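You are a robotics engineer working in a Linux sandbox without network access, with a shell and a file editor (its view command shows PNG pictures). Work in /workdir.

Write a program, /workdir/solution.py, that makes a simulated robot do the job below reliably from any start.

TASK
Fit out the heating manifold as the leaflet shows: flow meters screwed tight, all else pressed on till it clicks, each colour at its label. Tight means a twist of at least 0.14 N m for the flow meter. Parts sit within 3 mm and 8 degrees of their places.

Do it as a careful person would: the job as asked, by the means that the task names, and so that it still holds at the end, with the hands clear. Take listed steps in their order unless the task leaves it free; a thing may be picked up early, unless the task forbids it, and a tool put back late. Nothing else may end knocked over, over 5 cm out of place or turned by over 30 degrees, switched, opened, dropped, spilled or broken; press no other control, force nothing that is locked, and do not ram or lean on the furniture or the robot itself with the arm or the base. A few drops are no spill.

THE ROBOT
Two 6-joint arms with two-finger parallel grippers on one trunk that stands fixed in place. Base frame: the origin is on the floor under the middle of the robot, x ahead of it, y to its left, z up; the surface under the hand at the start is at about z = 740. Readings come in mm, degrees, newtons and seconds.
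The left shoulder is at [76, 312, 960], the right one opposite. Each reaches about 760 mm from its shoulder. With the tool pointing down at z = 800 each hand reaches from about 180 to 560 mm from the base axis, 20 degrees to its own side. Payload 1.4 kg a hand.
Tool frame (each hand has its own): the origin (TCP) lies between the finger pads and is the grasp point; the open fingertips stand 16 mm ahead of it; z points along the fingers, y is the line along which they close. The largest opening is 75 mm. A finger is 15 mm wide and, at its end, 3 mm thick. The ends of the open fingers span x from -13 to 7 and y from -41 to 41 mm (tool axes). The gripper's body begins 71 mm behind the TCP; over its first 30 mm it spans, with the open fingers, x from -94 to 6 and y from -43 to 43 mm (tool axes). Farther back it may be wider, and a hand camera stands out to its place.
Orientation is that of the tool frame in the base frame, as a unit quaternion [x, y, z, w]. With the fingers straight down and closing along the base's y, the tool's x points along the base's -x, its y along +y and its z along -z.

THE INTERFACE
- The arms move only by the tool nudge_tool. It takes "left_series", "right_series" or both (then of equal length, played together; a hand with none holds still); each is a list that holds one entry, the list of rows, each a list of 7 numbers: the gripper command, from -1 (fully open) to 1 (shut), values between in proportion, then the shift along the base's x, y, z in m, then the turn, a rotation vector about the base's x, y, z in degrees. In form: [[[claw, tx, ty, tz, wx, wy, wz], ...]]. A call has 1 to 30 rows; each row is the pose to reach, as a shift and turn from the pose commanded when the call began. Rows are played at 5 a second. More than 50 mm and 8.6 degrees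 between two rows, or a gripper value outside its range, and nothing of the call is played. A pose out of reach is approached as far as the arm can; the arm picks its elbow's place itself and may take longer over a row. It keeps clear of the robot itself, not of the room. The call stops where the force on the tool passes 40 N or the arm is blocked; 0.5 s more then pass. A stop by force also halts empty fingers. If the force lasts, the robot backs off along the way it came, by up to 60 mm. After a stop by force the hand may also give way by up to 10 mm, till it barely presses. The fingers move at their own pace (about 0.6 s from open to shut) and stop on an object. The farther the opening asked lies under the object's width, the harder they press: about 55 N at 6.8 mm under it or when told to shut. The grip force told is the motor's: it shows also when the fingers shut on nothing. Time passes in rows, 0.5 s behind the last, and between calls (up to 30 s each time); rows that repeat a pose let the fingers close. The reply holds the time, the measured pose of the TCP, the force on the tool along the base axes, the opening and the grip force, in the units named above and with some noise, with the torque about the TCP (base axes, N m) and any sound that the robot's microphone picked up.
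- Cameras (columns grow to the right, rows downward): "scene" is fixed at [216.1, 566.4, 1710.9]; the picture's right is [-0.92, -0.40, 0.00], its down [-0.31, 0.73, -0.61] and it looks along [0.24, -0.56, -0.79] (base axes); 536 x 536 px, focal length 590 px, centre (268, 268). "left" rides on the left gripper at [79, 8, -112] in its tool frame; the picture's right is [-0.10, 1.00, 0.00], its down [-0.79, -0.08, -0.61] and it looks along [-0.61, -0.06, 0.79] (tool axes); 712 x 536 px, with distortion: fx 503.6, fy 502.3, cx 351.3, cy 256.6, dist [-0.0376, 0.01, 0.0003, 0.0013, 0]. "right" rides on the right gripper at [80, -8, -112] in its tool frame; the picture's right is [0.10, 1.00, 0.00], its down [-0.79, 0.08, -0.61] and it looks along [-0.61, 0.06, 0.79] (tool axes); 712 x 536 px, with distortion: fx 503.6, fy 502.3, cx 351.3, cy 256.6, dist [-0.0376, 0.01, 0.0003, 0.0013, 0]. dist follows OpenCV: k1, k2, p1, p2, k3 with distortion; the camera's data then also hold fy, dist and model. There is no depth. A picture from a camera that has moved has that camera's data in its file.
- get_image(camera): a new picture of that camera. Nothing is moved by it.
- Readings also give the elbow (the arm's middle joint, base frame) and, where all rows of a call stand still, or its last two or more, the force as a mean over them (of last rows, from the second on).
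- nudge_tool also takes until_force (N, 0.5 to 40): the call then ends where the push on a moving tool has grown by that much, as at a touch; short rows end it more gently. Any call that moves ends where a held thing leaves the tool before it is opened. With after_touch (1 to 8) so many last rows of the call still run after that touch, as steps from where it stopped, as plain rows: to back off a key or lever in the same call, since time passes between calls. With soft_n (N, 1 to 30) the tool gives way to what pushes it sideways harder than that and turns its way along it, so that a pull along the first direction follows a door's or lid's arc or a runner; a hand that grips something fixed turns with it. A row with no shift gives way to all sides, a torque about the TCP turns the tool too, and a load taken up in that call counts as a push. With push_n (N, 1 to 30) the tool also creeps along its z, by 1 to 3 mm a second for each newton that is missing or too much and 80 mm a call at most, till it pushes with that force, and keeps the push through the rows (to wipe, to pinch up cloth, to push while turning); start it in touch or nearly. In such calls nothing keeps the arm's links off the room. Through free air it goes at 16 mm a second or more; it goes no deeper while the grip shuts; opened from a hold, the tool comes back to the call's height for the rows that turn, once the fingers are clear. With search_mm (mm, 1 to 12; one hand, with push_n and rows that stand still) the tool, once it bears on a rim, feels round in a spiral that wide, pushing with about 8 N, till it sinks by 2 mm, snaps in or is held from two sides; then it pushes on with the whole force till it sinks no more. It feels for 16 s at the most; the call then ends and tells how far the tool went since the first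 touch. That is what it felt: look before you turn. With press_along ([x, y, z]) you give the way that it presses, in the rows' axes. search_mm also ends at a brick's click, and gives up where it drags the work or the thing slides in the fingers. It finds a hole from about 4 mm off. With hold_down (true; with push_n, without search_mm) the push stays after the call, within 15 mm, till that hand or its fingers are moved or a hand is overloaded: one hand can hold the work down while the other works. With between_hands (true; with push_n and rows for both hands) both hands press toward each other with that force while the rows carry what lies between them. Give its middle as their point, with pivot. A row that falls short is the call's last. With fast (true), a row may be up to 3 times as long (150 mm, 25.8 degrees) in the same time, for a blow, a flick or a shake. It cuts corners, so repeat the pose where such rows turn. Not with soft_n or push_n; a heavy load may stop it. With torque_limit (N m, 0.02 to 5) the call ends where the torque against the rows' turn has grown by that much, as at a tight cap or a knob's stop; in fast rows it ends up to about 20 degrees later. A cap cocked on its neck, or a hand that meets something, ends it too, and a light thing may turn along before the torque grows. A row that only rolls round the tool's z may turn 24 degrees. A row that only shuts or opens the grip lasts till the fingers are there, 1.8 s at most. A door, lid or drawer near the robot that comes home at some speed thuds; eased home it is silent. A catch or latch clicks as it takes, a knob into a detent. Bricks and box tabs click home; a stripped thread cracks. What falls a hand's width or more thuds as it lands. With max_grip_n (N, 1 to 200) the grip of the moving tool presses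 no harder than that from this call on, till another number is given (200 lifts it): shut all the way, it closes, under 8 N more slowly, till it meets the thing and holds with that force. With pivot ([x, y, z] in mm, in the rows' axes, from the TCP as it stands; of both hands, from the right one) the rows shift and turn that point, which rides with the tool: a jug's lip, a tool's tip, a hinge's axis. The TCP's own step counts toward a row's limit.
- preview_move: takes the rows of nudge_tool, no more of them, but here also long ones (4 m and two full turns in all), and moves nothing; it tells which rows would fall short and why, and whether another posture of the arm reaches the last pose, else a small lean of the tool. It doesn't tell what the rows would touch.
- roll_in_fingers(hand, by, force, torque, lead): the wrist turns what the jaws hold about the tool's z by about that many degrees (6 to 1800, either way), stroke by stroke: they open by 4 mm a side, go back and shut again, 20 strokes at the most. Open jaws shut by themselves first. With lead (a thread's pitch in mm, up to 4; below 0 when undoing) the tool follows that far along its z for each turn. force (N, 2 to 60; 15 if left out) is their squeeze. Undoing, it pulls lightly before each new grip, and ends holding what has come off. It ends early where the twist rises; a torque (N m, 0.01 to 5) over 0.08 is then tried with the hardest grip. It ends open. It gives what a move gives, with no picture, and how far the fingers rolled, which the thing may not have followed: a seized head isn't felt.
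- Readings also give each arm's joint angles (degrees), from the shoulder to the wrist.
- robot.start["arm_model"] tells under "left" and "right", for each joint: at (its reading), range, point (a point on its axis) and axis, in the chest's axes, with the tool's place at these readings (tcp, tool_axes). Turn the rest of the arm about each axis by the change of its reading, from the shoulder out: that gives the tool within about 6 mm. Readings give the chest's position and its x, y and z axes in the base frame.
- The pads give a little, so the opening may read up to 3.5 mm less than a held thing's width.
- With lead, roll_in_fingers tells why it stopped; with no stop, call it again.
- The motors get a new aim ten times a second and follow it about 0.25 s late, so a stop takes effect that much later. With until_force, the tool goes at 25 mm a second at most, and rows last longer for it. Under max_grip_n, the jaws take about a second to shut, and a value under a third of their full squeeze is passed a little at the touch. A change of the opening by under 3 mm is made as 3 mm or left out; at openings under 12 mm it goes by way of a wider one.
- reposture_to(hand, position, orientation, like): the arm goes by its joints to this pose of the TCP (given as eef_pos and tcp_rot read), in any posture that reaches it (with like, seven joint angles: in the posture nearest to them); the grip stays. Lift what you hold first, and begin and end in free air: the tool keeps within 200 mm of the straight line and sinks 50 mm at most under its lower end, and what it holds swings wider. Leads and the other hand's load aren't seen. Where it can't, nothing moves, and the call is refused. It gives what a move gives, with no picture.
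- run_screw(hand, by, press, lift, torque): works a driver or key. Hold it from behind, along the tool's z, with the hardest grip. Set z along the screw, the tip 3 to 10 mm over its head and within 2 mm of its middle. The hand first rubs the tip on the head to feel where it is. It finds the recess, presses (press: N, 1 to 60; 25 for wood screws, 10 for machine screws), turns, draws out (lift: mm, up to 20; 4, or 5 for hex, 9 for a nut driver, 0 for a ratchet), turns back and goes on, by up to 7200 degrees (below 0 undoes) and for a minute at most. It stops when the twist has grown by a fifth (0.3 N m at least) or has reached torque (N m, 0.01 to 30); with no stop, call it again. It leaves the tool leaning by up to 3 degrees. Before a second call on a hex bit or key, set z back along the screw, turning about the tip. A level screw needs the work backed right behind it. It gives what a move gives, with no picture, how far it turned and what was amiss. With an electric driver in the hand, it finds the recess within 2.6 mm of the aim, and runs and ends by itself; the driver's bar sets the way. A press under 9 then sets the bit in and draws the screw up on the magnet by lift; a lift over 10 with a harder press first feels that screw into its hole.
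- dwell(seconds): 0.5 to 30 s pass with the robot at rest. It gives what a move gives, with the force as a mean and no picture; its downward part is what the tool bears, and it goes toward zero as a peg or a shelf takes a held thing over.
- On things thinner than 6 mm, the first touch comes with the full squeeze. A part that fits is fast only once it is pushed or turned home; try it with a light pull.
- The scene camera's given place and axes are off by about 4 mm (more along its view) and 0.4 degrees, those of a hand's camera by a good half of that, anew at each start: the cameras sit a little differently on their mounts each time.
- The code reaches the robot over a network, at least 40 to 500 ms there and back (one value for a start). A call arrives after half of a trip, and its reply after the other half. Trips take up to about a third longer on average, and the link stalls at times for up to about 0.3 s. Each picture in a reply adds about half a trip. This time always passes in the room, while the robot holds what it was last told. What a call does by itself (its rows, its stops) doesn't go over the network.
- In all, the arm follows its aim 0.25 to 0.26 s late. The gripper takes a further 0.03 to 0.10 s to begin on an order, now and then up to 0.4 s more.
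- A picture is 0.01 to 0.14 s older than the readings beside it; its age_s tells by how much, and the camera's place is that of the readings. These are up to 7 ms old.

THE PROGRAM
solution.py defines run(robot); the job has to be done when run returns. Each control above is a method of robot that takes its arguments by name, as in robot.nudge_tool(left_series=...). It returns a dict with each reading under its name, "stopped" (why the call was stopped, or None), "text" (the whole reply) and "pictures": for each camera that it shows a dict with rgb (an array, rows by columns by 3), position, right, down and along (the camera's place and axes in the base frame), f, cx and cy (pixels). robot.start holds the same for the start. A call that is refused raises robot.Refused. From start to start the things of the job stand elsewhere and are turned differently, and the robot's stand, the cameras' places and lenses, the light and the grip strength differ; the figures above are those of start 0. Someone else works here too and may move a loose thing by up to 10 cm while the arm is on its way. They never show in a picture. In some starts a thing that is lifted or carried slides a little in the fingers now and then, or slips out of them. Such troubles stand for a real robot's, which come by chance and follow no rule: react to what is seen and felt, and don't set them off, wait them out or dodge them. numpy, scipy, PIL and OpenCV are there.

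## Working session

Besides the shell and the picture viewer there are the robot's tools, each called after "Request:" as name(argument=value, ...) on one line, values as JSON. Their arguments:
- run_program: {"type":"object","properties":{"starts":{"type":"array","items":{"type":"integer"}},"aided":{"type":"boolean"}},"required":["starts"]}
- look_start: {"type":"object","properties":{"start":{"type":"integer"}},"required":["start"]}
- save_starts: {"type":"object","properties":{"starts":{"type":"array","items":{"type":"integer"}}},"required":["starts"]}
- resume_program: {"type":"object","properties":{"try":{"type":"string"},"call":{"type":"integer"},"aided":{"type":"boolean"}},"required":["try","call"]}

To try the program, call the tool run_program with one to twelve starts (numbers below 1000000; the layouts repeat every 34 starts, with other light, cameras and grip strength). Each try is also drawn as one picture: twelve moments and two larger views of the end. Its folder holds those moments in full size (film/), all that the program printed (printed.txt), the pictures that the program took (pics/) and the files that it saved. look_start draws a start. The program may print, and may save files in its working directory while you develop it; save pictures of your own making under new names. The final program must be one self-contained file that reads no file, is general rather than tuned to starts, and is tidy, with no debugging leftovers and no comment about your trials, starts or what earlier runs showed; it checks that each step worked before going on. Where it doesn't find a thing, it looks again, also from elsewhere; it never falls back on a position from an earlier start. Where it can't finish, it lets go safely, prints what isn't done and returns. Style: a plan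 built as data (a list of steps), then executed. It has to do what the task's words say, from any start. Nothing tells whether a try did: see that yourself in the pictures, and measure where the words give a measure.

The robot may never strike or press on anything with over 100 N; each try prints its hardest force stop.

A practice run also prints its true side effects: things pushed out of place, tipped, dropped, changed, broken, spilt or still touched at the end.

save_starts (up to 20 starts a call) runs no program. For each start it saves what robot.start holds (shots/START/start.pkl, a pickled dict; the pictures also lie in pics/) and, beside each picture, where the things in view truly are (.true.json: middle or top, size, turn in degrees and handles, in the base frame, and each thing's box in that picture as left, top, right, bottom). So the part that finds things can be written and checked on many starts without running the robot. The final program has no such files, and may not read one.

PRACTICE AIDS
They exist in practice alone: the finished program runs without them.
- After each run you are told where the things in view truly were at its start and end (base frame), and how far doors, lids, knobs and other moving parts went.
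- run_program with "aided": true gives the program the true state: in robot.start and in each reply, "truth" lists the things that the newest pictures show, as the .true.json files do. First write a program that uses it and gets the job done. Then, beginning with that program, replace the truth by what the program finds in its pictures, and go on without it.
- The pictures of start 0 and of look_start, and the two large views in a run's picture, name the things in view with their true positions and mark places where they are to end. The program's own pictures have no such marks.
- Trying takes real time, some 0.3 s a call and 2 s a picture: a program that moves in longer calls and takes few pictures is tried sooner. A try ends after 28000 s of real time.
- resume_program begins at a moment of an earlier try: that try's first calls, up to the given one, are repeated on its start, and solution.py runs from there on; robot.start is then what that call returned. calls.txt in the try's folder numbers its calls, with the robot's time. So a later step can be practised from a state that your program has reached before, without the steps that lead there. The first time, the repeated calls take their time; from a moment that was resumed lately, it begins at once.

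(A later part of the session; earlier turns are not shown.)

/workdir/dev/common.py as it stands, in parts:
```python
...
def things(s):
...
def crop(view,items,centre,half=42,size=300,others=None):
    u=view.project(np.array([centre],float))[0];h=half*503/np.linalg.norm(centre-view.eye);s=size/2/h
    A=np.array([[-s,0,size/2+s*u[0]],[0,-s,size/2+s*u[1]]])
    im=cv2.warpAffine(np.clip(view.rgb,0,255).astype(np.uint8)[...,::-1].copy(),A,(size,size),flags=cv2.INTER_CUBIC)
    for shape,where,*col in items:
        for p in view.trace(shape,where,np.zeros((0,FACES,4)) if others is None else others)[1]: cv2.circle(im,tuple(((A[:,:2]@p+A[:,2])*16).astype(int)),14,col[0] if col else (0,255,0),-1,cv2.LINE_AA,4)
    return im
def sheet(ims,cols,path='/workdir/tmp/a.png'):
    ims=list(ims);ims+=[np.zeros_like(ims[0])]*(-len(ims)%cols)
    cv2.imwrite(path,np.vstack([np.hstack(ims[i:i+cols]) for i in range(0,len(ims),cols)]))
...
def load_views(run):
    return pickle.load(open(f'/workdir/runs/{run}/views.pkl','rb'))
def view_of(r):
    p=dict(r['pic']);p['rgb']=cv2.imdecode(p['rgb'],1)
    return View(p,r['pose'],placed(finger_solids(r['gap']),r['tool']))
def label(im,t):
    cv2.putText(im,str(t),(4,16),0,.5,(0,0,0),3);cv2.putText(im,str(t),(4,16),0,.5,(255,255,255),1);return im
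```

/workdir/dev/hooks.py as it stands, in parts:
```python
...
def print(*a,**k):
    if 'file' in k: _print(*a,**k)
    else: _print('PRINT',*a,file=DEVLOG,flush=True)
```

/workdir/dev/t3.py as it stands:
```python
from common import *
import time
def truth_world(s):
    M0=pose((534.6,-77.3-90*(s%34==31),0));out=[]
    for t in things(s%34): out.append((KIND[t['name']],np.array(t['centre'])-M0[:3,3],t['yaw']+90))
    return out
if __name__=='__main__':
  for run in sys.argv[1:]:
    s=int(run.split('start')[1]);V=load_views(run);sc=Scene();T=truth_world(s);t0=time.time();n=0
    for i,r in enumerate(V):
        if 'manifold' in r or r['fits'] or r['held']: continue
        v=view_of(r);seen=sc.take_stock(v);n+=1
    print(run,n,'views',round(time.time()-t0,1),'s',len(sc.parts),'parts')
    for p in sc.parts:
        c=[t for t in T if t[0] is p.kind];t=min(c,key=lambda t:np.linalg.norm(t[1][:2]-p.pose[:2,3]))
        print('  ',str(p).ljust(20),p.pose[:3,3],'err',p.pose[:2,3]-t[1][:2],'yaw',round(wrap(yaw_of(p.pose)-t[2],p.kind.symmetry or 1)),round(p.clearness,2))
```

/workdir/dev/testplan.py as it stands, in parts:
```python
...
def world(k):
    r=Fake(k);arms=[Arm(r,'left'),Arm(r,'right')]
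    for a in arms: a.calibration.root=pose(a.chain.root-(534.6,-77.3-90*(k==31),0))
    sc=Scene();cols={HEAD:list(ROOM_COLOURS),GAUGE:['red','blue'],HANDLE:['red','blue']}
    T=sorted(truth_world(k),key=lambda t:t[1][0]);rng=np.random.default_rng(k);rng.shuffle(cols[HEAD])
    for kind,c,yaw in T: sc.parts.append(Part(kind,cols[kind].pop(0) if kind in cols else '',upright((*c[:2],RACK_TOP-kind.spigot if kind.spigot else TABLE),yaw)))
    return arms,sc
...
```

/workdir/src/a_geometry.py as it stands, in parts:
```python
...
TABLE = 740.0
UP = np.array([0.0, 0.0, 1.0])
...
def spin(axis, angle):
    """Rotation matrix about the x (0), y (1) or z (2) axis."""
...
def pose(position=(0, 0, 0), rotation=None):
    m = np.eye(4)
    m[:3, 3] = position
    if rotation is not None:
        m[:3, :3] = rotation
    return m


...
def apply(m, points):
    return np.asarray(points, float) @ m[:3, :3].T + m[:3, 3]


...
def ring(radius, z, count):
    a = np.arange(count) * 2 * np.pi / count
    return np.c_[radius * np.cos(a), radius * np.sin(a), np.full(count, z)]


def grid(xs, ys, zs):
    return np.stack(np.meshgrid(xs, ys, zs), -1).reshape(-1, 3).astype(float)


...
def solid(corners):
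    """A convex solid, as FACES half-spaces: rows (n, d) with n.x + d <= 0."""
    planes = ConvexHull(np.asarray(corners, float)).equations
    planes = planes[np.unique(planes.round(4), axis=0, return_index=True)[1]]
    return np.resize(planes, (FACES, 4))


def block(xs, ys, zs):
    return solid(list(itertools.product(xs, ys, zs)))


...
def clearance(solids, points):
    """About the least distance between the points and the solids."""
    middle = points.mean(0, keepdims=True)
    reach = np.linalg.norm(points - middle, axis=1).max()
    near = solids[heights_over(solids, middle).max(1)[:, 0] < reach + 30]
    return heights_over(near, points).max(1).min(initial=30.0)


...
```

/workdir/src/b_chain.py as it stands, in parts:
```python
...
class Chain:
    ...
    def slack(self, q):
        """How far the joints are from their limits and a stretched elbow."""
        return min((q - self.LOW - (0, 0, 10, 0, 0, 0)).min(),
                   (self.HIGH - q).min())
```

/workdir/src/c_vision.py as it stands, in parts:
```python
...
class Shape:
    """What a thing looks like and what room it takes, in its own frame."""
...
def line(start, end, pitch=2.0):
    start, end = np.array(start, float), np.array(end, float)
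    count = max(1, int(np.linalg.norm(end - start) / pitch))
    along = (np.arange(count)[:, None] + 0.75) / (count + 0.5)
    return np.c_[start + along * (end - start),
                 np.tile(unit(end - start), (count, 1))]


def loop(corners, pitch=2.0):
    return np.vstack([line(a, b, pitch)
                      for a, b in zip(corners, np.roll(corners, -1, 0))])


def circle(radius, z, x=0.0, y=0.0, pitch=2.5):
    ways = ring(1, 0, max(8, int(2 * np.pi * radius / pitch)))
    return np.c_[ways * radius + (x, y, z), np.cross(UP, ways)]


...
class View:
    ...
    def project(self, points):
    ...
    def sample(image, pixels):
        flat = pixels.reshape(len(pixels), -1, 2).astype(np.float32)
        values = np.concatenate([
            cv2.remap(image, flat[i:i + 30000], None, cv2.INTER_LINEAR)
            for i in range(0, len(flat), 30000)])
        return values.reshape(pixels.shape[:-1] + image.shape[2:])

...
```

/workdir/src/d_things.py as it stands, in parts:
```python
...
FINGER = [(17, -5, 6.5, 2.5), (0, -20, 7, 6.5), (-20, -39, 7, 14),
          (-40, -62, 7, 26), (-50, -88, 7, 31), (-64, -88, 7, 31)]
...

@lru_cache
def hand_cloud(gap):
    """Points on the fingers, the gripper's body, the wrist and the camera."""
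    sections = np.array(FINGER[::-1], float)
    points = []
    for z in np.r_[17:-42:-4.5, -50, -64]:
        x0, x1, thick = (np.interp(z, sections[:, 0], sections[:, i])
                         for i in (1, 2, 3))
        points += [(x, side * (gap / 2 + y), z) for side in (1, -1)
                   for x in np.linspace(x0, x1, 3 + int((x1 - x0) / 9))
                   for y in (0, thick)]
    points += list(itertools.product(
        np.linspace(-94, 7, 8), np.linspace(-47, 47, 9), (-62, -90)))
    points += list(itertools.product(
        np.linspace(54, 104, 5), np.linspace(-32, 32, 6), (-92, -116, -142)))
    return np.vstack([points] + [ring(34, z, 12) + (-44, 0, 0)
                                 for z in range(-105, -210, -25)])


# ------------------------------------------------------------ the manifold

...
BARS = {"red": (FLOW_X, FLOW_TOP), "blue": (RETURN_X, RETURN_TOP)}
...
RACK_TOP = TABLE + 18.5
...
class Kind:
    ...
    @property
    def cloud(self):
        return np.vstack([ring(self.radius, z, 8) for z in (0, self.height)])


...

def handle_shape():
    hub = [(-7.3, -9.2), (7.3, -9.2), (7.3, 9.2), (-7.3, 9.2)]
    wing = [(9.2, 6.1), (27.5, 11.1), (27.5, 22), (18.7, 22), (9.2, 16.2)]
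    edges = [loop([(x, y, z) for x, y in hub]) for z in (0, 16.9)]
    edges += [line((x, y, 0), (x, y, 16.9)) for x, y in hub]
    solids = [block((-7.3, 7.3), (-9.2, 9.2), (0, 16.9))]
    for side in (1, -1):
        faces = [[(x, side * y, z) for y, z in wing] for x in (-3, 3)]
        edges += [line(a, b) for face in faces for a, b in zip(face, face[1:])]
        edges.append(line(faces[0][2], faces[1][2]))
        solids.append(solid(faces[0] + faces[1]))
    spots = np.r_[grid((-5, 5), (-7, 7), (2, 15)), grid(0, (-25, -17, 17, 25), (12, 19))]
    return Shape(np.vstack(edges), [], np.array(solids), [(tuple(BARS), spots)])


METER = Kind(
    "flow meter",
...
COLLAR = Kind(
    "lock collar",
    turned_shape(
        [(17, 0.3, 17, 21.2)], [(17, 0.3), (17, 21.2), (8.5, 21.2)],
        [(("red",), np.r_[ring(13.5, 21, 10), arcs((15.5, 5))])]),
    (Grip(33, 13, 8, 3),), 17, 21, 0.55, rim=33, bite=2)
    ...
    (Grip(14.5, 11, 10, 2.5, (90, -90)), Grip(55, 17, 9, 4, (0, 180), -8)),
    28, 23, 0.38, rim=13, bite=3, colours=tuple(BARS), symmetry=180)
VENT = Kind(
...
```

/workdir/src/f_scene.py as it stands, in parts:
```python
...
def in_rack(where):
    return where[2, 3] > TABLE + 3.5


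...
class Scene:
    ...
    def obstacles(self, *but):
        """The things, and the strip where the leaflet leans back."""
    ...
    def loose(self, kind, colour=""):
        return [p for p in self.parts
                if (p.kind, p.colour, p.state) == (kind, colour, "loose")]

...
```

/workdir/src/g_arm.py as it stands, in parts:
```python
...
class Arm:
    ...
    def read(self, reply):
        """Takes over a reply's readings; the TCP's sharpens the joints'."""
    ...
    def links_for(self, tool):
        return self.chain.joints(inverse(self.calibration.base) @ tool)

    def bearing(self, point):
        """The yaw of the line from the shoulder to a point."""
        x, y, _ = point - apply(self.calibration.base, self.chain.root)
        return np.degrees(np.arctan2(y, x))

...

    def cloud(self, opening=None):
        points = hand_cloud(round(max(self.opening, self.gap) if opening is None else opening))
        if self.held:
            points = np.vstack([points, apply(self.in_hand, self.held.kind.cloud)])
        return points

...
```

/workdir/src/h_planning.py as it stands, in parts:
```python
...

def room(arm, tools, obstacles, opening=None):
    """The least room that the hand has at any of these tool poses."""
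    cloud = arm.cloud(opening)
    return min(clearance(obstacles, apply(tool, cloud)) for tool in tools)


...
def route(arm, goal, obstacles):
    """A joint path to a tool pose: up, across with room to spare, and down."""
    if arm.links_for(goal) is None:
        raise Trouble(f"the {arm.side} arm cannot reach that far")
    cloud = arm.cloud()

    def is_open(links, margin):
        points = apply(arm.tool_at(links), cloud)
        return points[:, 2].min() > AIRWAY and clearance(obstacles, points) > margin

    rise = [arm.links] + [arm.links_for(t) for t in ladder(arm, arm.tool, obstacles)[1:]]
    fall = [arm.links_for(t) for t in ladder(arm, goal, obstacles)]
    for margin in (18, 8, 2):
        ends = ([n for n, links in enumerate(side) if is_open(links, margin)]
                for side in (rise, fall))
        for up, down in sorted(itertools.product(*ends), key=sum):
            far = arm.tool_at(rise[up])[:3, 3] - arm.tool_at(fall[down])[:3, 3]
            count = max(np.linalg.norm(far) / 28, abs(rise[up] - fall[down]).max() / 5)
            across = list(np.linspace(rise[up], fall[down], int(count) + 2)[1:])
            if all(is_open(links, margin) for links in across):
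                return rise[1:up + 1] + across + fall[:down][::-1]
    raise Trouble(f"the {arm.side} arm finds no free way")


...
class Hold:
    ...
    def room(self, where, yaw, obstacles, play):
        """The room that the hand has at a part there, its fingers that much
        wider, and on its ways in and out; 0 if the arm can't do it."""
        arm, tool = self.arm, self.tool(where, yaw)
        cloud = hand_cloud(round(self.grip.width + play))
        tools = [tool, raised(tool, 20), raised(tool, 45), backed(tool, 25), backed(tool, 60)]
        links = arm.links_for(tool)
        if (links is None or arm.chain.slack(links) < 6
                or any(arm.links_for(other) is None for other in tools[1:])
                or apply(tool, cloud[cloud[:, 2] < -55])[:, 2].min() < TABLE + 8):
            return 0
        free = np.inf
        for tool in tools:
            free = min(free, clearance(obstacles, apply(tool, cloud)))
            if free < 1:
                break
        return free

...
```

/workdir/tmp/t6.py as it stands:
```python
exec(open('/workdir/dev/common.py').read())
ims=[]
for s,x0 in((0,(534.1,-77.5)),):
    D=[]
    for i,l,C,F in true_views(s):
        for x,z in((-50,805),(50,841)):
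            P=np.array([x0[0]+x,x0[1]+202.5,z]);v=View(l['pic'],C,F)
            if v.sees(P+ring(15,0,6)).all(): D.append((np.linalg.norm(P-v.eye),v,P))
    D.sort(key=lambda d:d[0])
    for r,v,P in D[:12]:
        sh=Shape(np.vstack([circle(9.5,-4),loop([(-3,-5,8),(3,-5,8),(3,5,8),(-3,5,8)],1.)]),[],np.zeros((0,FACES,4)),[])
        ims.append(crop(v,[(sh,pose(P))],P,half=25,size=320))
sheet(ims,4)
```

View /workdir/tmp/a.png

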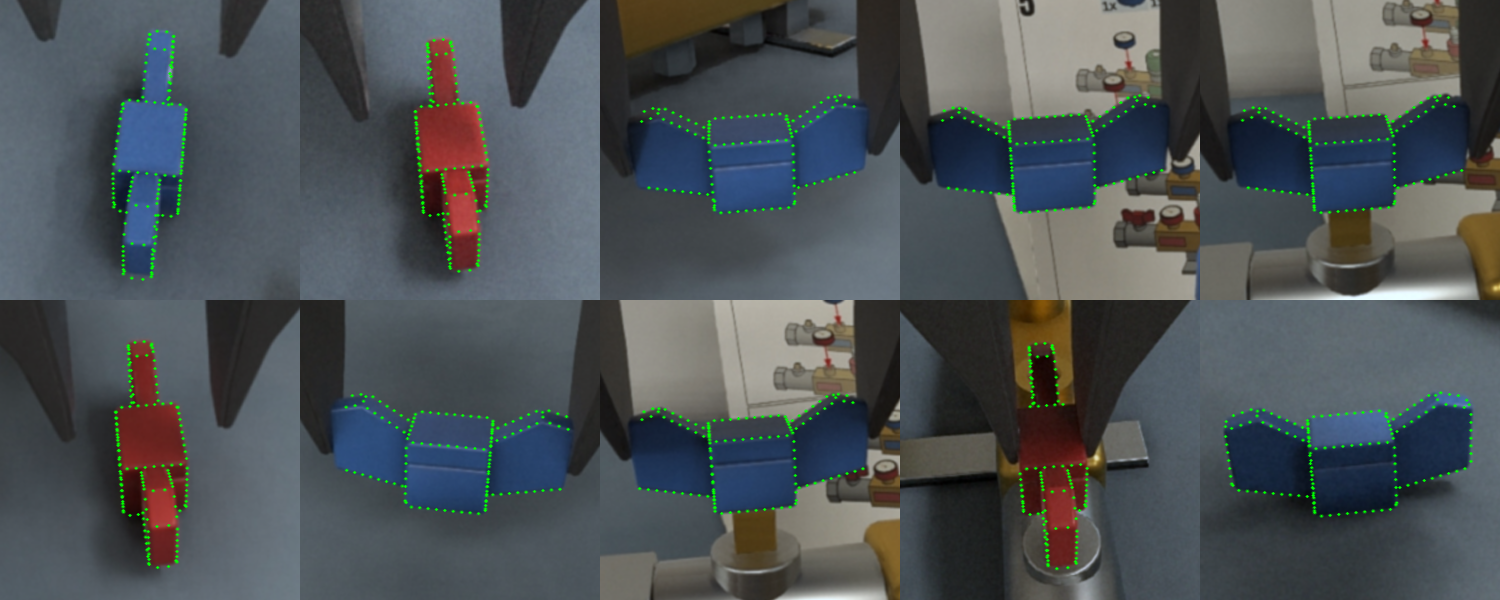

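```bash
cd /workdir; python - <<'E'
import re
s=open('src/d_things.py').read()
a=s.index('def handle_shape');b=s.index('METER = Kind')
s=s[:a]+'''def handle_shape():
    hub = [(-7.4, -9.35), (7.4, -9.35), (7.4, 9.35), (-7.4, 9.35)]
    wing = [(9.35, 2.2), (27.6, 6.2), (27.6, 21.5), (20.3, 23.45), (9.35, 16.55)]
    edges = [loop([(x, y, z) for x, y in hub]) for z in (0, 17.45)]
    edges += [line((x, y, 0), (x, y, 17.45)) for x, y in hub]
    solids = [block((-7.4, 7.4), (-9.35, 9.35), (0, 17.45))]
    for side in (1, -1):
        faces = [[(x, side * y, z) for y, z in wing] for x in (-2.95, 2.95)]
        edges += [line(a, b) for face in faces for a, b in zip(face, face[1:])]
        edges += [line(faces[0][n], faces[1][n]) for n in (1, 2, 3)]
        solids.append(solid(faces[0] + faces[1]))
    spots = np.r_[grid((-5, 5), (-7, 7), (2, 15)), grid(0, (-25, -17, 17, 25), (9, 18))]
    return Shape(np.vstack(edges), [], np.array(solids), [(tuple(BARS), spots)])


'''+s[b:]
s=s.replace("28, 23, 0.38, rim=13, bite=3","28, 24, 0.45, rim=12.3, bite=3")
open('src/d_things.py','w').write(s)
E
cat dev/testplan.py | cut -c1-250; cat dev/t6.py | cut -c1-250; cd dev; python - <<'E'
from common import *
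for k in range(34):
    T=things(k);o=np.array([534.6,-77.3-90*(k==31)])
    print(k,' '.join(f"{t['name'].split()[1][0]}({t['centre'][0]-o[0]:.0f},{t['centre'][1]-o[1]:.0f})" for t in sorted(T,key=lambda t:t['name']) if t['name'] in('lock collar','valve head','wing handle') and t['centre'][0]-o[0]>-20 and (t['centre'][1]-o[1]>-260 or t['centre'][0]-o[0]>90)))
E
```

```text
from common import *
from t3 import truth_world
import time
class Fake:
    def __init__(s,k): s.start=pickle.load(open(f'/workdir/shots/{k}/start.pkl','rb'))
def world(k):
    r=Fake(k);arms=[Arm(r,'left'),Arm(r,'right')]
    for a in arms: a.calibration.root=pose(a.chain.root-(534.6,-77.3-90*(k==31),0))
    sc=Scene();cols={HEAD:list(ROOM_COLOURS),GAUGE:['red','blue'],HANDLE:['red','blue']}
    T=sorted(truth_world(k),key=lambda t:t[1][0]);rng=np.random.default_rng(k);rng.shuffle(cols[HEAD])
    for kind,c,yaw in T: sc.parts.append(Part(kind,cols[kind].pop(0) if kind in cols else '',upright((*c[:2],RACK_TOP-kind.spigot if kind.spigot else TABLE),yaw)))
    return arms,sc
def show(c): return c and f'{c.hold.arm.side[0]} g{c.hold.grip.width:.0f}/{c.hold.grip.height} lean {c.hold.lean} {c.pick_yaw:.0f}>{c.place_yaw:.0f} w {c.worth:.1f}'
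def put(arm,links):
    arm.q=arm.aim=links-arm.calibration.errors(links,np.zeros(6))
if __name__=='__main__':
  for k in map(int,sys.argv[1:]):
    arms,sc=world(k);print('layout',k)
    for st in make_plan(ROOM_COLOURS):
        t=time.time();P=sc.loose(st.kind,st.colour)
        if not P: print('  none',st);continue
        o=[(best_carry(arms,st.kind,p.pose,st.seat,sc.obstacles(p)),p) for p in P]
        c,p=max(o,key=lambda x:x[0].worth if x[0] else -999);txt=show(c)
        if not c or c.worth<-22:
            d=best_detour(arms,st.kind,p.pose,st.seat,sc.obstacles(p));txt=f'{txt} | via {d and d.place[:2,3]} {show(d)} | {d and show(best_carry(arms,st.kind,d.place,st.seat,sc.obstacles(p)))}'
        print('  ',str(st)[9:].ljust(42),txt,f'{time.time()-t:.1f}s')
        for cc,a,b in ([(c,p.pose,st.seat)] if c and c.worth>=-22 else [(d,p.pose,d.place),(best_carry(arms,st.kind,d.place,st.seat,sc.obstacles(p)),d.place,st.seat)] if d else []):
            p.pose=a;arm=cc.hold.arm;put(arm,Arm.PARKED);arm.opening=arm.gap=cc.hold.grip.width+14;t0=cc.hold.tool(a,cc.pick_yaw)
            try:
                route(arm,backed(t0,60),sc.obstacles());arm.held=p;p.state='held';arm.in_hand=inverse(t0)@a;arm.opening=0;arm.gap=cc.hold.grip.width;put(arm,arm.links_for(raised(t0,35)))
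                route(arm,arm.tool_for(raised(b,st.kind.rim+30 if b is st.seat else 20),cc.place_yaw),sc.obstacles());arm.held=None;p.state='loose';p.pose=b;put(arm,arm.links_for(backed(cc.hold.tool(b,cc.place_yaw),55)));arm.opening=arm.gap=arm.gap+9
                route(arm,arm.tool_at(Arm.PARKED),sc.obstacles())
            except Trouble as e: print('      ROUTE',e,arm.held);arm.held=None
        p.pose,p.state=st.seat,'fast'
        if st.kind is METER:
            h,y=best_turning(arms,st.seat,sc.obstacles(p));print('        turn',h.arm.side,h.lean,len(y))
from testplan import *
def tool_of(where,yaw,lean,roll,width=47):
    axes=hand_axes(yaw,lean)@spin(0,roll)
    tips=np.array([(x,s*(width/2+1),9) for x in(-5,6.5) for s in(1,-1)])
    droop=-(tips@axes[2]).min()
    point=where[:3,3]+max(13,3+droop)*UP
    return pose(point-8*axes[:,2],axes)
for k in map(int,sys.argv[1:]):
  arms,sc=world(k);arm=arms[1]
  for p in sc.loose(COLLAR):
    if p.pose[0,3]<130: continue
    ob=sc.obstacles(*sc.loose(COLLAR),*sc.loose(HANDLE));b=arm.bearing(p.pose[:3,3]);res=[];cl=hand_cloud(47)
    for ar in range(0,31,3):
      for roll in {ar,-ar}:
        for lean in range(-50,56,4):
            for sw in range(-140,141,6):
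                t=tool_of(p.pose,b+sw,lean,roll);l=arm.links_for(t)
                if l is None or arm.chain.slack(l)<3: continue
                c=apply(t,cl)
                if c[cl[:,2]<-55,2].min()<TABLE+6: continue
                f=clearance(ob,c)
                if f>4: res.append((round(f),roll,lean,sw,round(np.degrees(np.arcsin(t[2,1]))),round(l[5])))
      if len(res)>3: break
    print(k,p.pose[:2,3].round(),sorted(res)[::-1][:4])
0 c(148,-153) c(3,-229) h(217,-271)
1 c(51,-224) c(106,-253) h(153,-323)
2 c(23,-211) c(123,-272) h(200,-316)
3 c(12,-221) c(180,-187) h(168,-281)
4 c(48,-232) c(144,-194) h(109,-362)
5 c(24,-238) c(134,-222) h(152,-315)
6 c(10,-230) c(109,-226) h(125,-328)
7 c(40,-233) c(192,-208) h(190,-308) h(140,-405)
8 c(153,-163) c(169,-222) h(127,-303)
9 c(100,-214) h(95,-317) h(119,-406)
10 c(29,-238) c(161,-110) h(192,-225)
11 c(30,-221) h(158,-294) h(104,-357)
12 c(17,-222)
13 c(156,-97) c(21,-233) h(175,-196)
14 c(149,-102) c(-9,-235) h(233,-247) h(99,-364)
15 c(-6,-206) c(69,-255) h(191,-184) h(167,-259)
16 c(46,-212) c(109,-263) h(198,-317)
17 c(-1,-227) c(72,-230) h(173,-338) h(91,-409)
18 c(-15,-217) c(96,-221) h(116,-320)
19 c(31,-243) c(125,-254) h(187,-237)
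20 c(14,-251) c(132,-237) h(132,-338) h(168,-411)
21 c(57,-213) h(172,-244)
22 c(19,-224) c(138,-152) h(194,-298) h(111,-398)
23 c(-4,-241) c(105,-252) h(111,-361)
24 c(170,-130) c(168,-205) h(154,-314)
25 c(49,-227) c(173,-211) h(235,-205) h(122,-345)
26 c(37,-216) c(122,-279) h(192,-327)
27 c(20,-230) h(201,-184) h(137,-427)
28 c(41,-218) c(119,-212) h(134,-332)
29 c(-20,-214) c(142,-178) h(165,-320)
30 c(137,-163) h(159,-260)
31 c(1,-239) c(98,-221) h(166,-245) h(93,-317)
32 c(-15,-221) c(108,-252) h(186,-306)
33 c(51,-223) c(164,-224) h(157,-332)
```

```bash
cd /workdir/dev; python - <<'E'
from common import *
ims=[]
for k in (13,24,14):
    f=glob.glob(f'/workdir/shots/{k}/pics/*scene.png')[0];im=cv2.imread(f);ims.append(label(cv2.resize(im[60:360,130:430],None,fx=1.66,fy=1.66,interpolation=cv2.INTER_CUBIC),k))
sheet(ims,3)
E
python t6.py 10 13 14 24 0
```

```text
10 [ 161.00 -110.00] [(8, -3, 46, 34, 2, -31), (6, 9, 46, 52, -6, -43), (6, 9, 42, 46, -7, -39), (6, 6, 46, 46, -4, -39)]
13 [156.00 -97.00] [(5, 15, 42, 64, -11, -54), (5, 3, 46, 46, -2, -41), (4, 12, 42, 58, -9, -49), (4, 9, 42, 52, -7, -45)]
14 [ 149.00 -102.00] []
24 [ 168.00 -205.00] [(22, 0, 42, 10, 0, -9), (22, 0, 38, 10, 0, -9), (17, 0, 46, 10, 0, -8), (17, 0, 38, 16, 0, -14)]
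24 [ 170.00 -130.00] [(15, 3, 46, 40, -2, -34), (15, 0, 46, 34, 0, -30), (13, 3, 46, 34, -2, -28), (13, -3, 46, 28, 2, -25)]
0 [ 148.00 -153.00] [(6, -15, 38, 10, 12, -14), (6, -21, 38, 4, 16, -10), (5, -9, -34, -116, 7, 113), (4, -9, 38, 16, 7, -17)]
```

View /workdir/tmp/a.png

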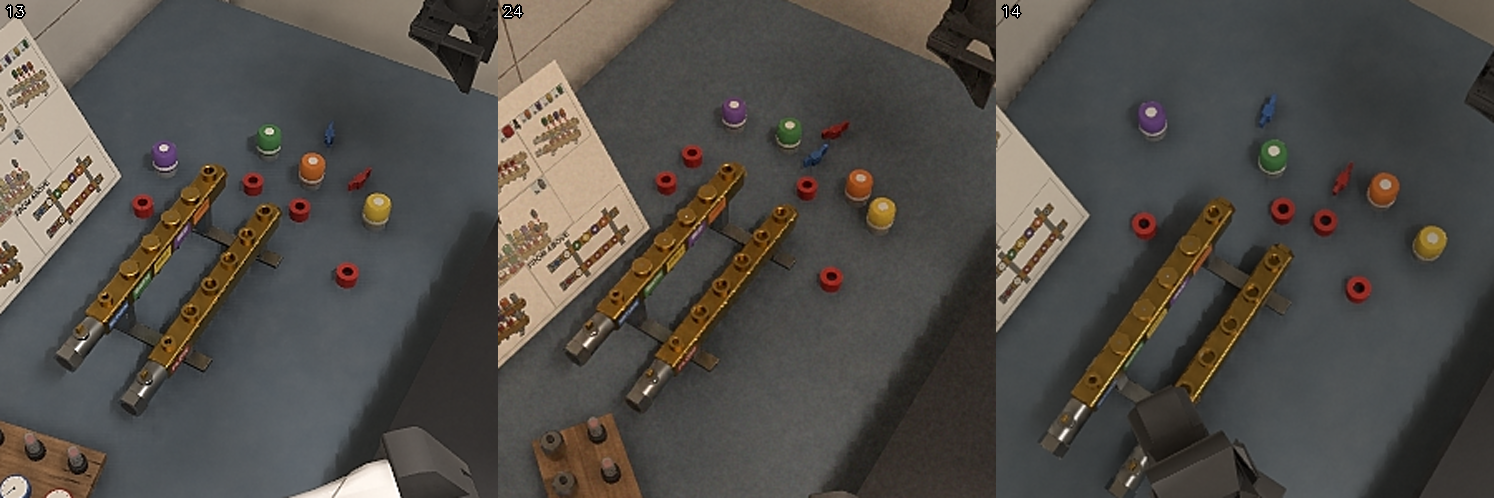

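```bash
cd /workdir/dev; cat exp7.py | cut -c1-220 | head -50; python - <<'E'
from common import *
V=load_views('015_start1');print(len(V),[(i,r['side'],r['call']) for i,r in enumerate(V)][20:34]);print(V[25].keys())
E
ls ../runs/015_start1; sed -n 1,3p ../runs/015_start1/calls.txt
```

```text
def twist_test(w,step,grips):
    part=step.part;ob=w.scene.obstacles(part)
    hold,yaws=max(((h,turning_range(h,step.seat,ob)) for a in [w.left] for l in (18,22,26) for h in [Hold(a,METER.grips[0],l)]),key=lambda x:len(x[1]))
    arm=hold.arm;yaws=np.array(yaws[1:-1]);say('range',hold.lean,yaws[0],yaws[-1]);turned=0;point=np.array([0,0,hold.grip.pad])
    where=lambda: raised(step.seat,max(0,5-turned*1.6/360))
    arm.opening=37;w.travel(arm,backed(hold.tool(where(),yaws[0]),50));arm.slide(hold.tool(where(),yaws[0]),8)
    def turn(Y):
        nonlocal turned
        path=[]
        for y in Y[1:]: turned+=abs(Y[1]-Y[0]);path.append(arm.links_for(hold.tool(where(),y)))
        aims=arm.aims_along(path,[(0,0,2)]*len(path),point);st=arm.play(aims+aims[-1:]*2)
        L=arm.load(np.clip((path[-1]-path[-2])/.08,-1,1),point);say('turn',turned,'lag',wrap(yaw_of(arm.tool)-180-Y[-1]),step_between(hold.tool(where(),Y[-1]),arm.tool)[:3],'load',L[:3],(L[3:]*100).round(),ft(arm),st)
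    for grip in grips:
        t=hold.tool(where(),yaws[0]);arm.settle(point,apply(t,point),.8);arm.set_fingers(0,max_grip_n=grip);arm.play([arm.aim]*2);say('shut',grip,ft(arm))
        Y=yaws if grip==grips[0] else yaws[:8]
        if turned<600: turn(Y)
        else:
            for i in range(0,len(Y)-1,3): turn(Y[i:i+4])
        arm.look();say(tru(arm,METER,step.seat[:3,3]))
        arm.relax();arm.set_fingers(37);arm.follow([arm.links_for(hold.tool(where(),y)) for y in Y[-2::-1]])
    arm.slide(backed(arm.tool,55),7);part.state='fast'
def portrait(w):
    w.park(w.left);w.park(w.right);a,b=w.left,w.right;b.opening=47
    for yaw,lean in ((45,20),(110,20),(-20,20),(45,55)):
        t=pose((-190,-110,860),hand_axes(yaw,lean));b.follow(route(b,t,w.scene.obstacles()))
        for la,z,y in ((45,960,130),(60,900,150)):
            try: a.follow(route(a,pose((-230,y,z),hand_axes(-80,la)),w.scene.obstacles()))
            except Trouble as e: say(e);continue
            v=a.look();v.rec['other']=b.tool;say('portrait',len(VIEWS)-1)
        a.follow(route(a,a.tool_at(Arm.PARKED),w.scene.obstacles()))
    b.follow(route(b,b.tool_at(Arm.PARKED),w.scene.obstacles()))
def main(robot):
    k=which(robot)%4;w=Fitter(robot);w.survey();P=make_plan(w.scene.rooms)
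    say([str(p) for p in w.scene.parts])
    if k==0: w.carry_out(P[0],4);twist_test(w,P[0],[10]*9+[14,18,24,30,40,200]);w.carry_out(P[4],4)
    if k==1:
        portrait(w)
        for i in (8,9,12,13): w.carry_out(P[i],1)
    if k==2:
        for i in (14,15): w.carry_out(P[i],1)
    if k==3:
        for i in (16,17): w.carry_out(P[i],18-i)
    for arm in w.arms: w.park(arm)
run=guarded(main)
286 [(20, 'right', 44), (21, 'right', 46), (22, 'right', 48), (23, 'left', 52), (24, 'left', 54), (25, 'left', 58), (26, 'left', 60), (27, 'left', 64), (28, 'left', 66), (29, 'left', 70), (30, 'left', 72), (31, 'right', 76), (32, 'right', 78), (33, 'right', 86)]
dict_keys(['call', 'pic', 'side', 'pose', 'gap', 'tool', 'fits', 'parts', 'held', 'other'])
calls.txt
dev.txt
film
film.png
pics
plays.pkl
printed.txt
solution.py
views.pkl
1 1.9 s nudge_tool
2 6.9 s nudge_tool
3 7.2 s get_image
```

```bash
cd /workdir/dev; cat > portrait.py <<'E'
from common import *
V=load_views('015_start1');ims=[]
for i in (23,25,26,27,28,29):
    r=V[i];v=view_of(r);t=r['other'];im=crop(v,[],apply(t,(0,0,-90)),135,500)
    if '-n' not in sys.argv:
        c=apply(t,(0,0,-90));u=v.project(np.array([c]))[0];s=250/(135*503/np.linalg.norm(c-v.eye))
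        for p in v.project(apply(t,hand_cloud(47))): cv2.circle(im,tuple((250-s*(p-u)).astype(int)),1,(0,255,0),-1)
    ims.append(label(im,i))
sheet(ims,3)
E
python portrait.py
```

```text
(no output)
```

View /workdir/tmp/a.png

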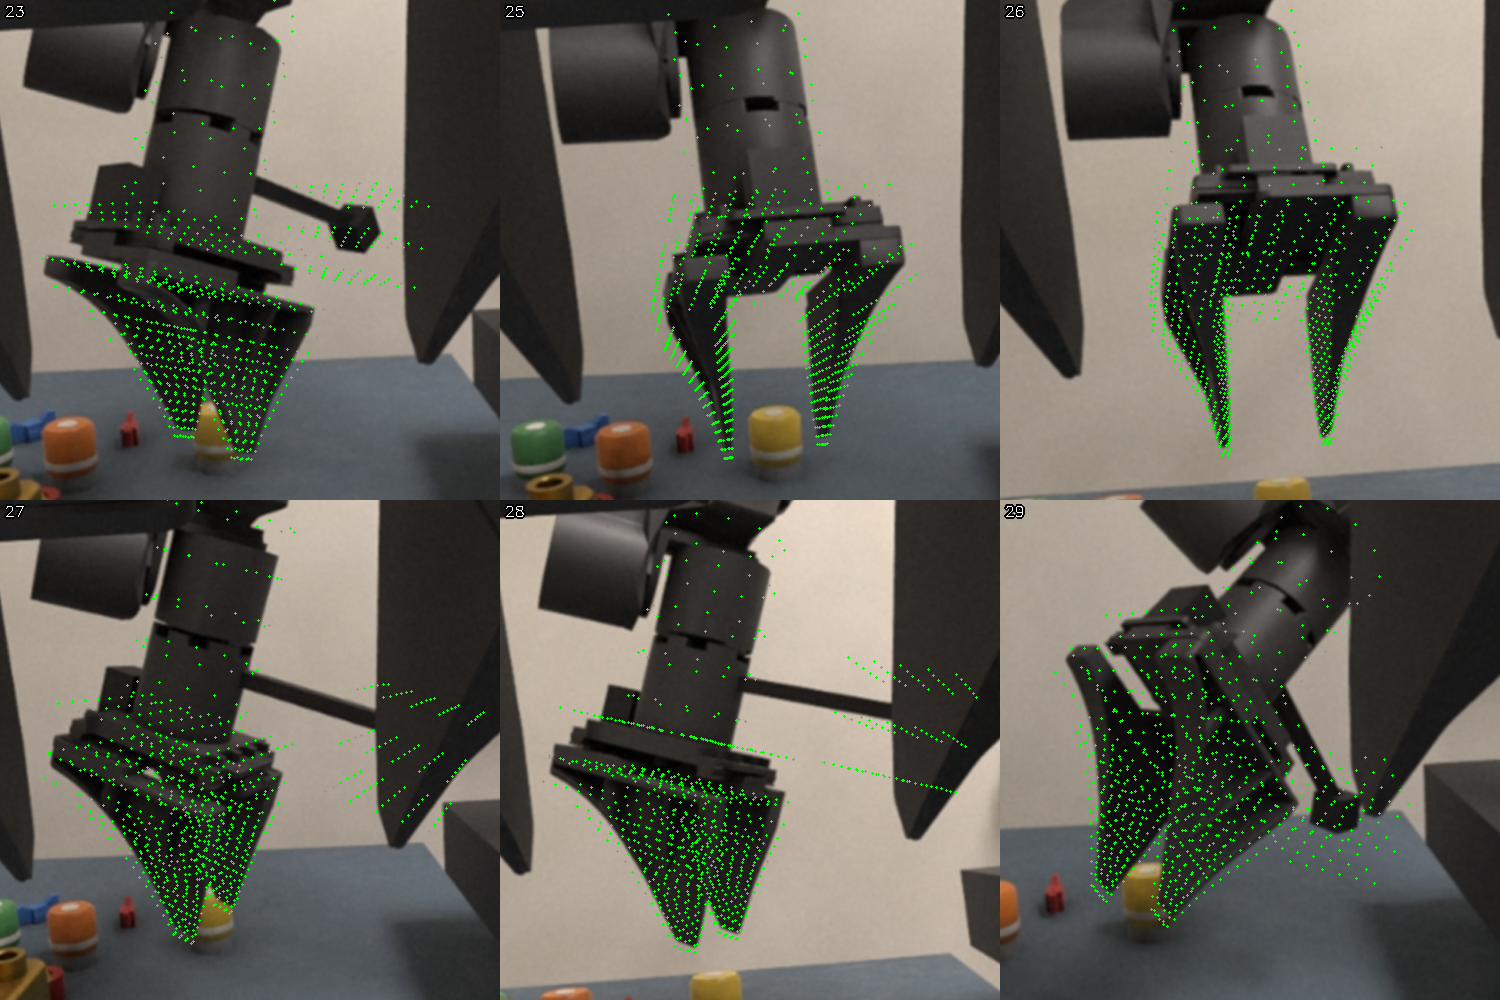

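```bash
cd /workdir; python - <<'E'
s=open('src/d_things.py').read()
a=s.index('@lru_cache\ndef hand_cloud');b=s.index('# ------------------------------------------------------------ the manifold')
s=s[:a]+'''@lru_cache
def hand_cloud(side, gap):
    """Points on the fingers, the gripper's body, the wrist and the camera."""
    sections = np.array(FINGER[::-1], float)
    points = []
    for z in np.r_[17:-42:-4.5, -50, -64]:
        x0, x1, thick = (np.interp(z, sections[:, 0], sections[:, i])
                         for i in (1, 2, 3))
        points += [(x, way * (gap / 2 + y), z) for way in (1, -1)
                   for x in np.linspace(x0, x1, 3 + int((x1 - x0) / 9))
                   for y in (0, thick)]
    body = grid(np.linspace(-94, 6, 8), np.linspace(-43, 43, 9), (-71, -92))
    wrist = [ring(32, z, 12) + (-44, 0, 0) for z in range(-105, -210, -25)]
    mount = np.array([87.5, 9 if side == "left" else -9, -123])
    camera = mount + grid(*[(-13, 0, 13)] * 3) @ spin(1, 38)
    stalk = line((-10, 0, -119), mount + 4 * UP, 10)[:, :3]
    return np.vstack([points, body, *wrist, camera, stalk])


'''+s[b:]
open('src/d_things.py','w').write(s)
s=open('src/g_arm.py').read()
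s=s.replace("points = hand_cloud(round(max(self.opening, self.gap) if opening is None else opening))","points = hand_cloud(self.side, round(max(self.opening, self.gap)))").replace("def cloud(self, opening=None):","def cloud(self):")
open('src/g_arm.py','w').write(s)
s=open('src/h_planning.py').read()
s=s.replace("hand_cloud(round(self.grip.width + play))","hand_cloud(arm.side, round(self.grip.width + play))").replace("def room(arm, tools, obstacles, opening=None):","def room(arm, tools, obstacles):").replace("arm.cloud(opening)","arm.cloud()")
open('src/h_planning.py','w').write(s)
E
cd dev; sed -i "s/hand_cloud(47)/hand_cloud('right',47)/" portrait.py; python portrait.py; cat > t6.py <<'E'
from testplan import *
def tool_of(where,yaw,lean,bank,width=45):
    axes=spin(2,yaw)@spin(0,bank)@spin(1,180-lean)
    tips=np.array([(x,s*(width/2+1),9) for x in(-5,6.5) for s in(1,-1)])
    point=where[:3,3]+max(13,3-(tips@axes[2]).min())*UP
    return pose(point-8*axes[:,2],axes)
for k in map(int,sys.argv[1:]):
  arms,sc=world(k);arm=arms[1]
  for p in sc.loose(COLLAR):
    if p.pose[0,3]<130: continue
    ob=sc.obstacles(*[q for q in sc.parts if not q.kind.spigot]);b=arm.bearing(p.pose[:3,3]);cl=hand_cloud('right',45);out=[]
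    for bank in (0,-8,8,-16,16):
        res=[]
        for lean in range(10,63,2):
            for sw in range(-80,81,4):
                t=tool_of(p.pose,b+sw,lean,bank);l=arm.links_for(t)
                if l is None or arm.chain.slack(l)<3: continue
                c=apply(t,cl)
                if c[cl[:,2]<-55,2].min()<TABLE+6: continue
                f=clearance(ob,c)
                if f>0: res.append((round(min(f,12)),round(l[2]),lean,sw))
        out.append(f'{bank}:{max(res,default=None)}')
    print(k,p.pose[:2,3].round(),*out)
E
python t6.py 0 8 10 13 14 22 24 29 30 3 7 25
```

```text
0 [ 148.00 -153.00] 0:(9, 35, 34, 12) -8:(7, 33, 32, 12) 8:(12, 42, 36, 4) -16:(5, 34, 30, 16) 16:(12, 50, 38, 0)
8 [ 153.00 -163.00] 0:(12, 41, 36, 8) -8:(12, 28, 32, 16) 8:(12, 53, 40, 0) -16:(10, 28, 30, 16) 16:(12, 60, 42, -4)
8 [ 169.00 -222.00] 0:(12, 73, 54, 0) -8:(12, 73, 54, 16) 8:(12, 73, 54, 0) -16:(12, 76, 54, 20) 16:(12, 76, 54, -16)
10 [ 161.00 -110.00] 0:(11, 34, 42, 28) -8:(12, 34, 54, 56) 8:(12, 31, 54, 40) -16:(12, 45, 52, 60) 16:(12, 41, 50, 24)
13 [156.00 -97.00] 0:(9, 27, 52, 48) -8:(10, 36, 54, 56) 8:(9, 31, 50, 36) -16:(12, 31, 44, 64) 16:(11, 30, 52, 32)
14 [ 149.00 -102.00] 0:(5, 30, 54, 52) -8:(7, 33, 54, 60) 8:(4, 30, 54, 44) -16:(5, 28, 42, 68) 16:(6, 36, 46, 24)
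22 [ 138.00 -152.00] 0:(5, 28, 30, 4) -8:(6, 31, 30, 4) 8:(9, 27, 30, 0) -16:(2, 32, 30, 4) 16:(12, 37, 32, 0)
24 [ 168.00 -205.00] 0:(12, 73, 54, 4) -8:(12, 72, 54, 20) 8:(12, 74, 54, -4) -16:(12, 76, 54, 24) 16:(12, 76, 54, -12)
24 [ 170.00 -130.00] 0:(12, 51, 52, 32) -8:(12, 49, 52, 44) 8:(12, 55, 54, 24) -16:(12, 55, 54, 52) 16:(12, 61, 54, 12)
29 [ 142.00 -178.00] 0:(12, 38, 32, 0) -8:(11, 29, 30, 4) 8:(12, 48, 34, -8) -16:(7, 36, 30, 8) 16:(12, 50, 34, -8)
30 [ 137.00 -163.00] 0:(8, 32, 30, 4) -8:(6, 34, 30, 4) 8:(11, 31, 30, 0) -16:(4, 35, 30, 4) 16:(12, 40, 30, -8)
3 [ 180.00 -187.00] 0:(12, 67, 54, 4) -8:(12, 68, 54, 12) 8:(12, 68, 54, -4) -16:(12, 70, 54, 24) 16:(12, 69, 54, -8)
7 [ 192.00 -208.00] 0:(12, 61, 54, 4) -8:(12, 62, 54, 12) 8:(12, 62, 54, -4) -16:(12, 65, 54, 20) 16:(12, 65, 54, -12)
25 [ 173.00 -211.00] 0:(12, 71, 54, 4) -8:(12, 72, 54, 12) 8:(12, 72, 54, -8) -16:(12, 74, 54, 20) 16:(12, 74, 54, -12)
```

View /workdir/tmp/a.png

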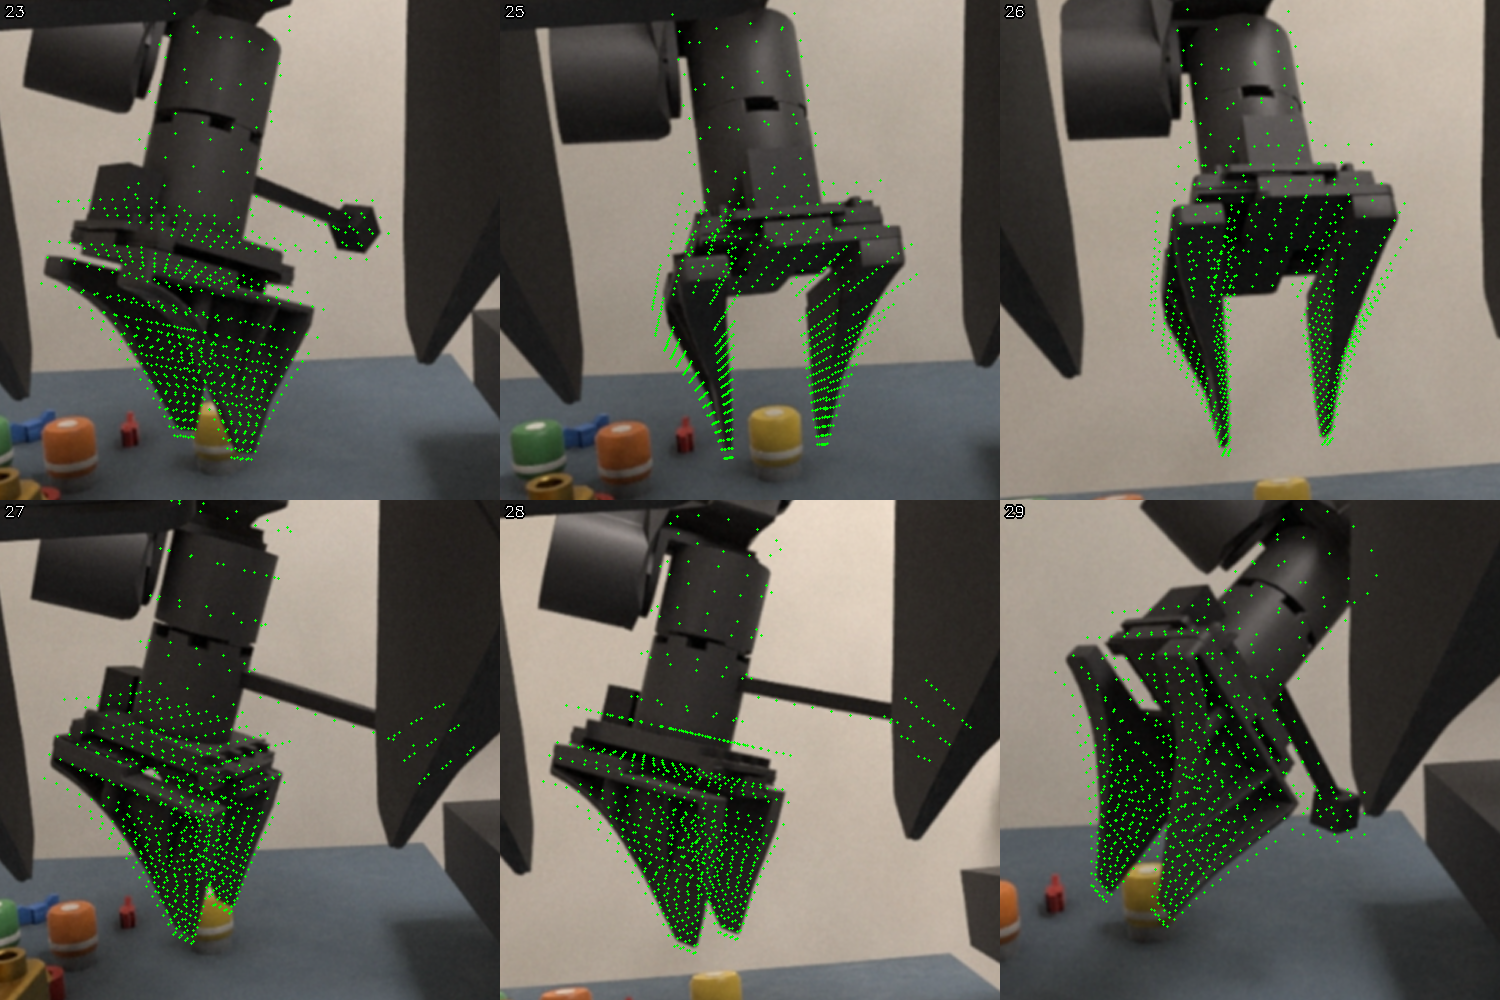

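```bash
cd /workdir; cp -r src tmp/src_v1; cat dev/t3.py | cut -c1-200; cd dev; python - <<'E'
from common import *
ims=[]
for run,i in (('020_start0',7),('020_start1',8),('020_start2',8),('020_start3',8)):
    V=load_views(run);r=V[8];v=view_of(r)
    P=[p for k,c,p,s in V[12]['parts'] if in_rack(p)];pts=np.array([p[:2,3] for p in P],np.float32);(cx,cy),(w,h),a=cv2.minAreaRect(pts);print(len(P),cx,cy,w,h,a)
    # orthographic view of the rack's top
    g=np.stack(np.meshgrid(np.arange(-170,170.),np.arange(-110,110.)),-1)
    if w<h: a+=90
    W=np.dstack([g@spin(2,a)[:2,:2].T+(cx,cy),np.full(g.shape[:2],RACK_TOP)])
    im=np.clip(v.sample(v.rgb,v.project(W)),0,255).astype(np.uint8)[...,::-1].copy()
    for q in (pts-(cx,cy))@spin(2,a)[:2,:2]: cv2.circle(im,(int(q[0]+170),int(q[1]+110)),2,(0,255,0),-1)
    for x in range(0,340,10): cv2.line(im,(x,110),(x,113+4*(x%50==20)),(255,255,0))
    for y in range(0,220,10): cv2.line(im,(170,y),(173+4*(y%50==10),y),(255,255,0))
    ims.append(cv2.resize(im,None,fx=2,fy=2))
sheet(ims,2)
E
```

```text
from common import *
import time
def truth_world(s):
    M0=pose((534.6,-77.3-90*(s%34==31),0));out=[]
    for t in things(s%34): out.append((KIND[t['name']],np.array(t['centre'])-M0[:3,3],t['yaw']+90))
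    return out
if __name__=='__main__':
  for run in sys.argv[1:]:
    s=int(run.split('start')[1]);V=load_views(run);sc=Scene();T=truth_world(s);t0=time.time();n=0
    for i,r in enumerate(V):
        if 'manifold' in r or r['fits'] or r['held']: continue
        v=view_of(r);seen=sc.take_stock(v);n+=1
    print(run,n,'views',round(time.time()-t0,1),'s',len(sc.parts),'parts')
    for p in sc.parts:
        c=[t for t in T if t[0] is p.kind];t=min(c,key=lambda t:np.linalg.norm(t[1][:2]-p.pose[:2,3]))
        print('  ',str(p).ljust(20),p.pose[:3,3],'err',p.pose[:2,3]-t[1][:2],'yaw',round(wrap(yaw_of(p.pose)-t[2],p.kind.symmetry or 1)),round(p.clearness,2))
8 -27.657920837402344 382.27532958984375 186.97958374023438 59.79066848754883 9.656603813171387
8 -52.35913848876953 351.9178771972656 187.31753540039062 59.86977005004883 5.214165687561035
8 -67.28633880615234 371.0420837402344 186.73330688476562 60.441707611083984 6.661005020141602
7 -111.52422332763672 356.0116882324219 187.35438537597656 59.80990982055664 16.60259246826172
```

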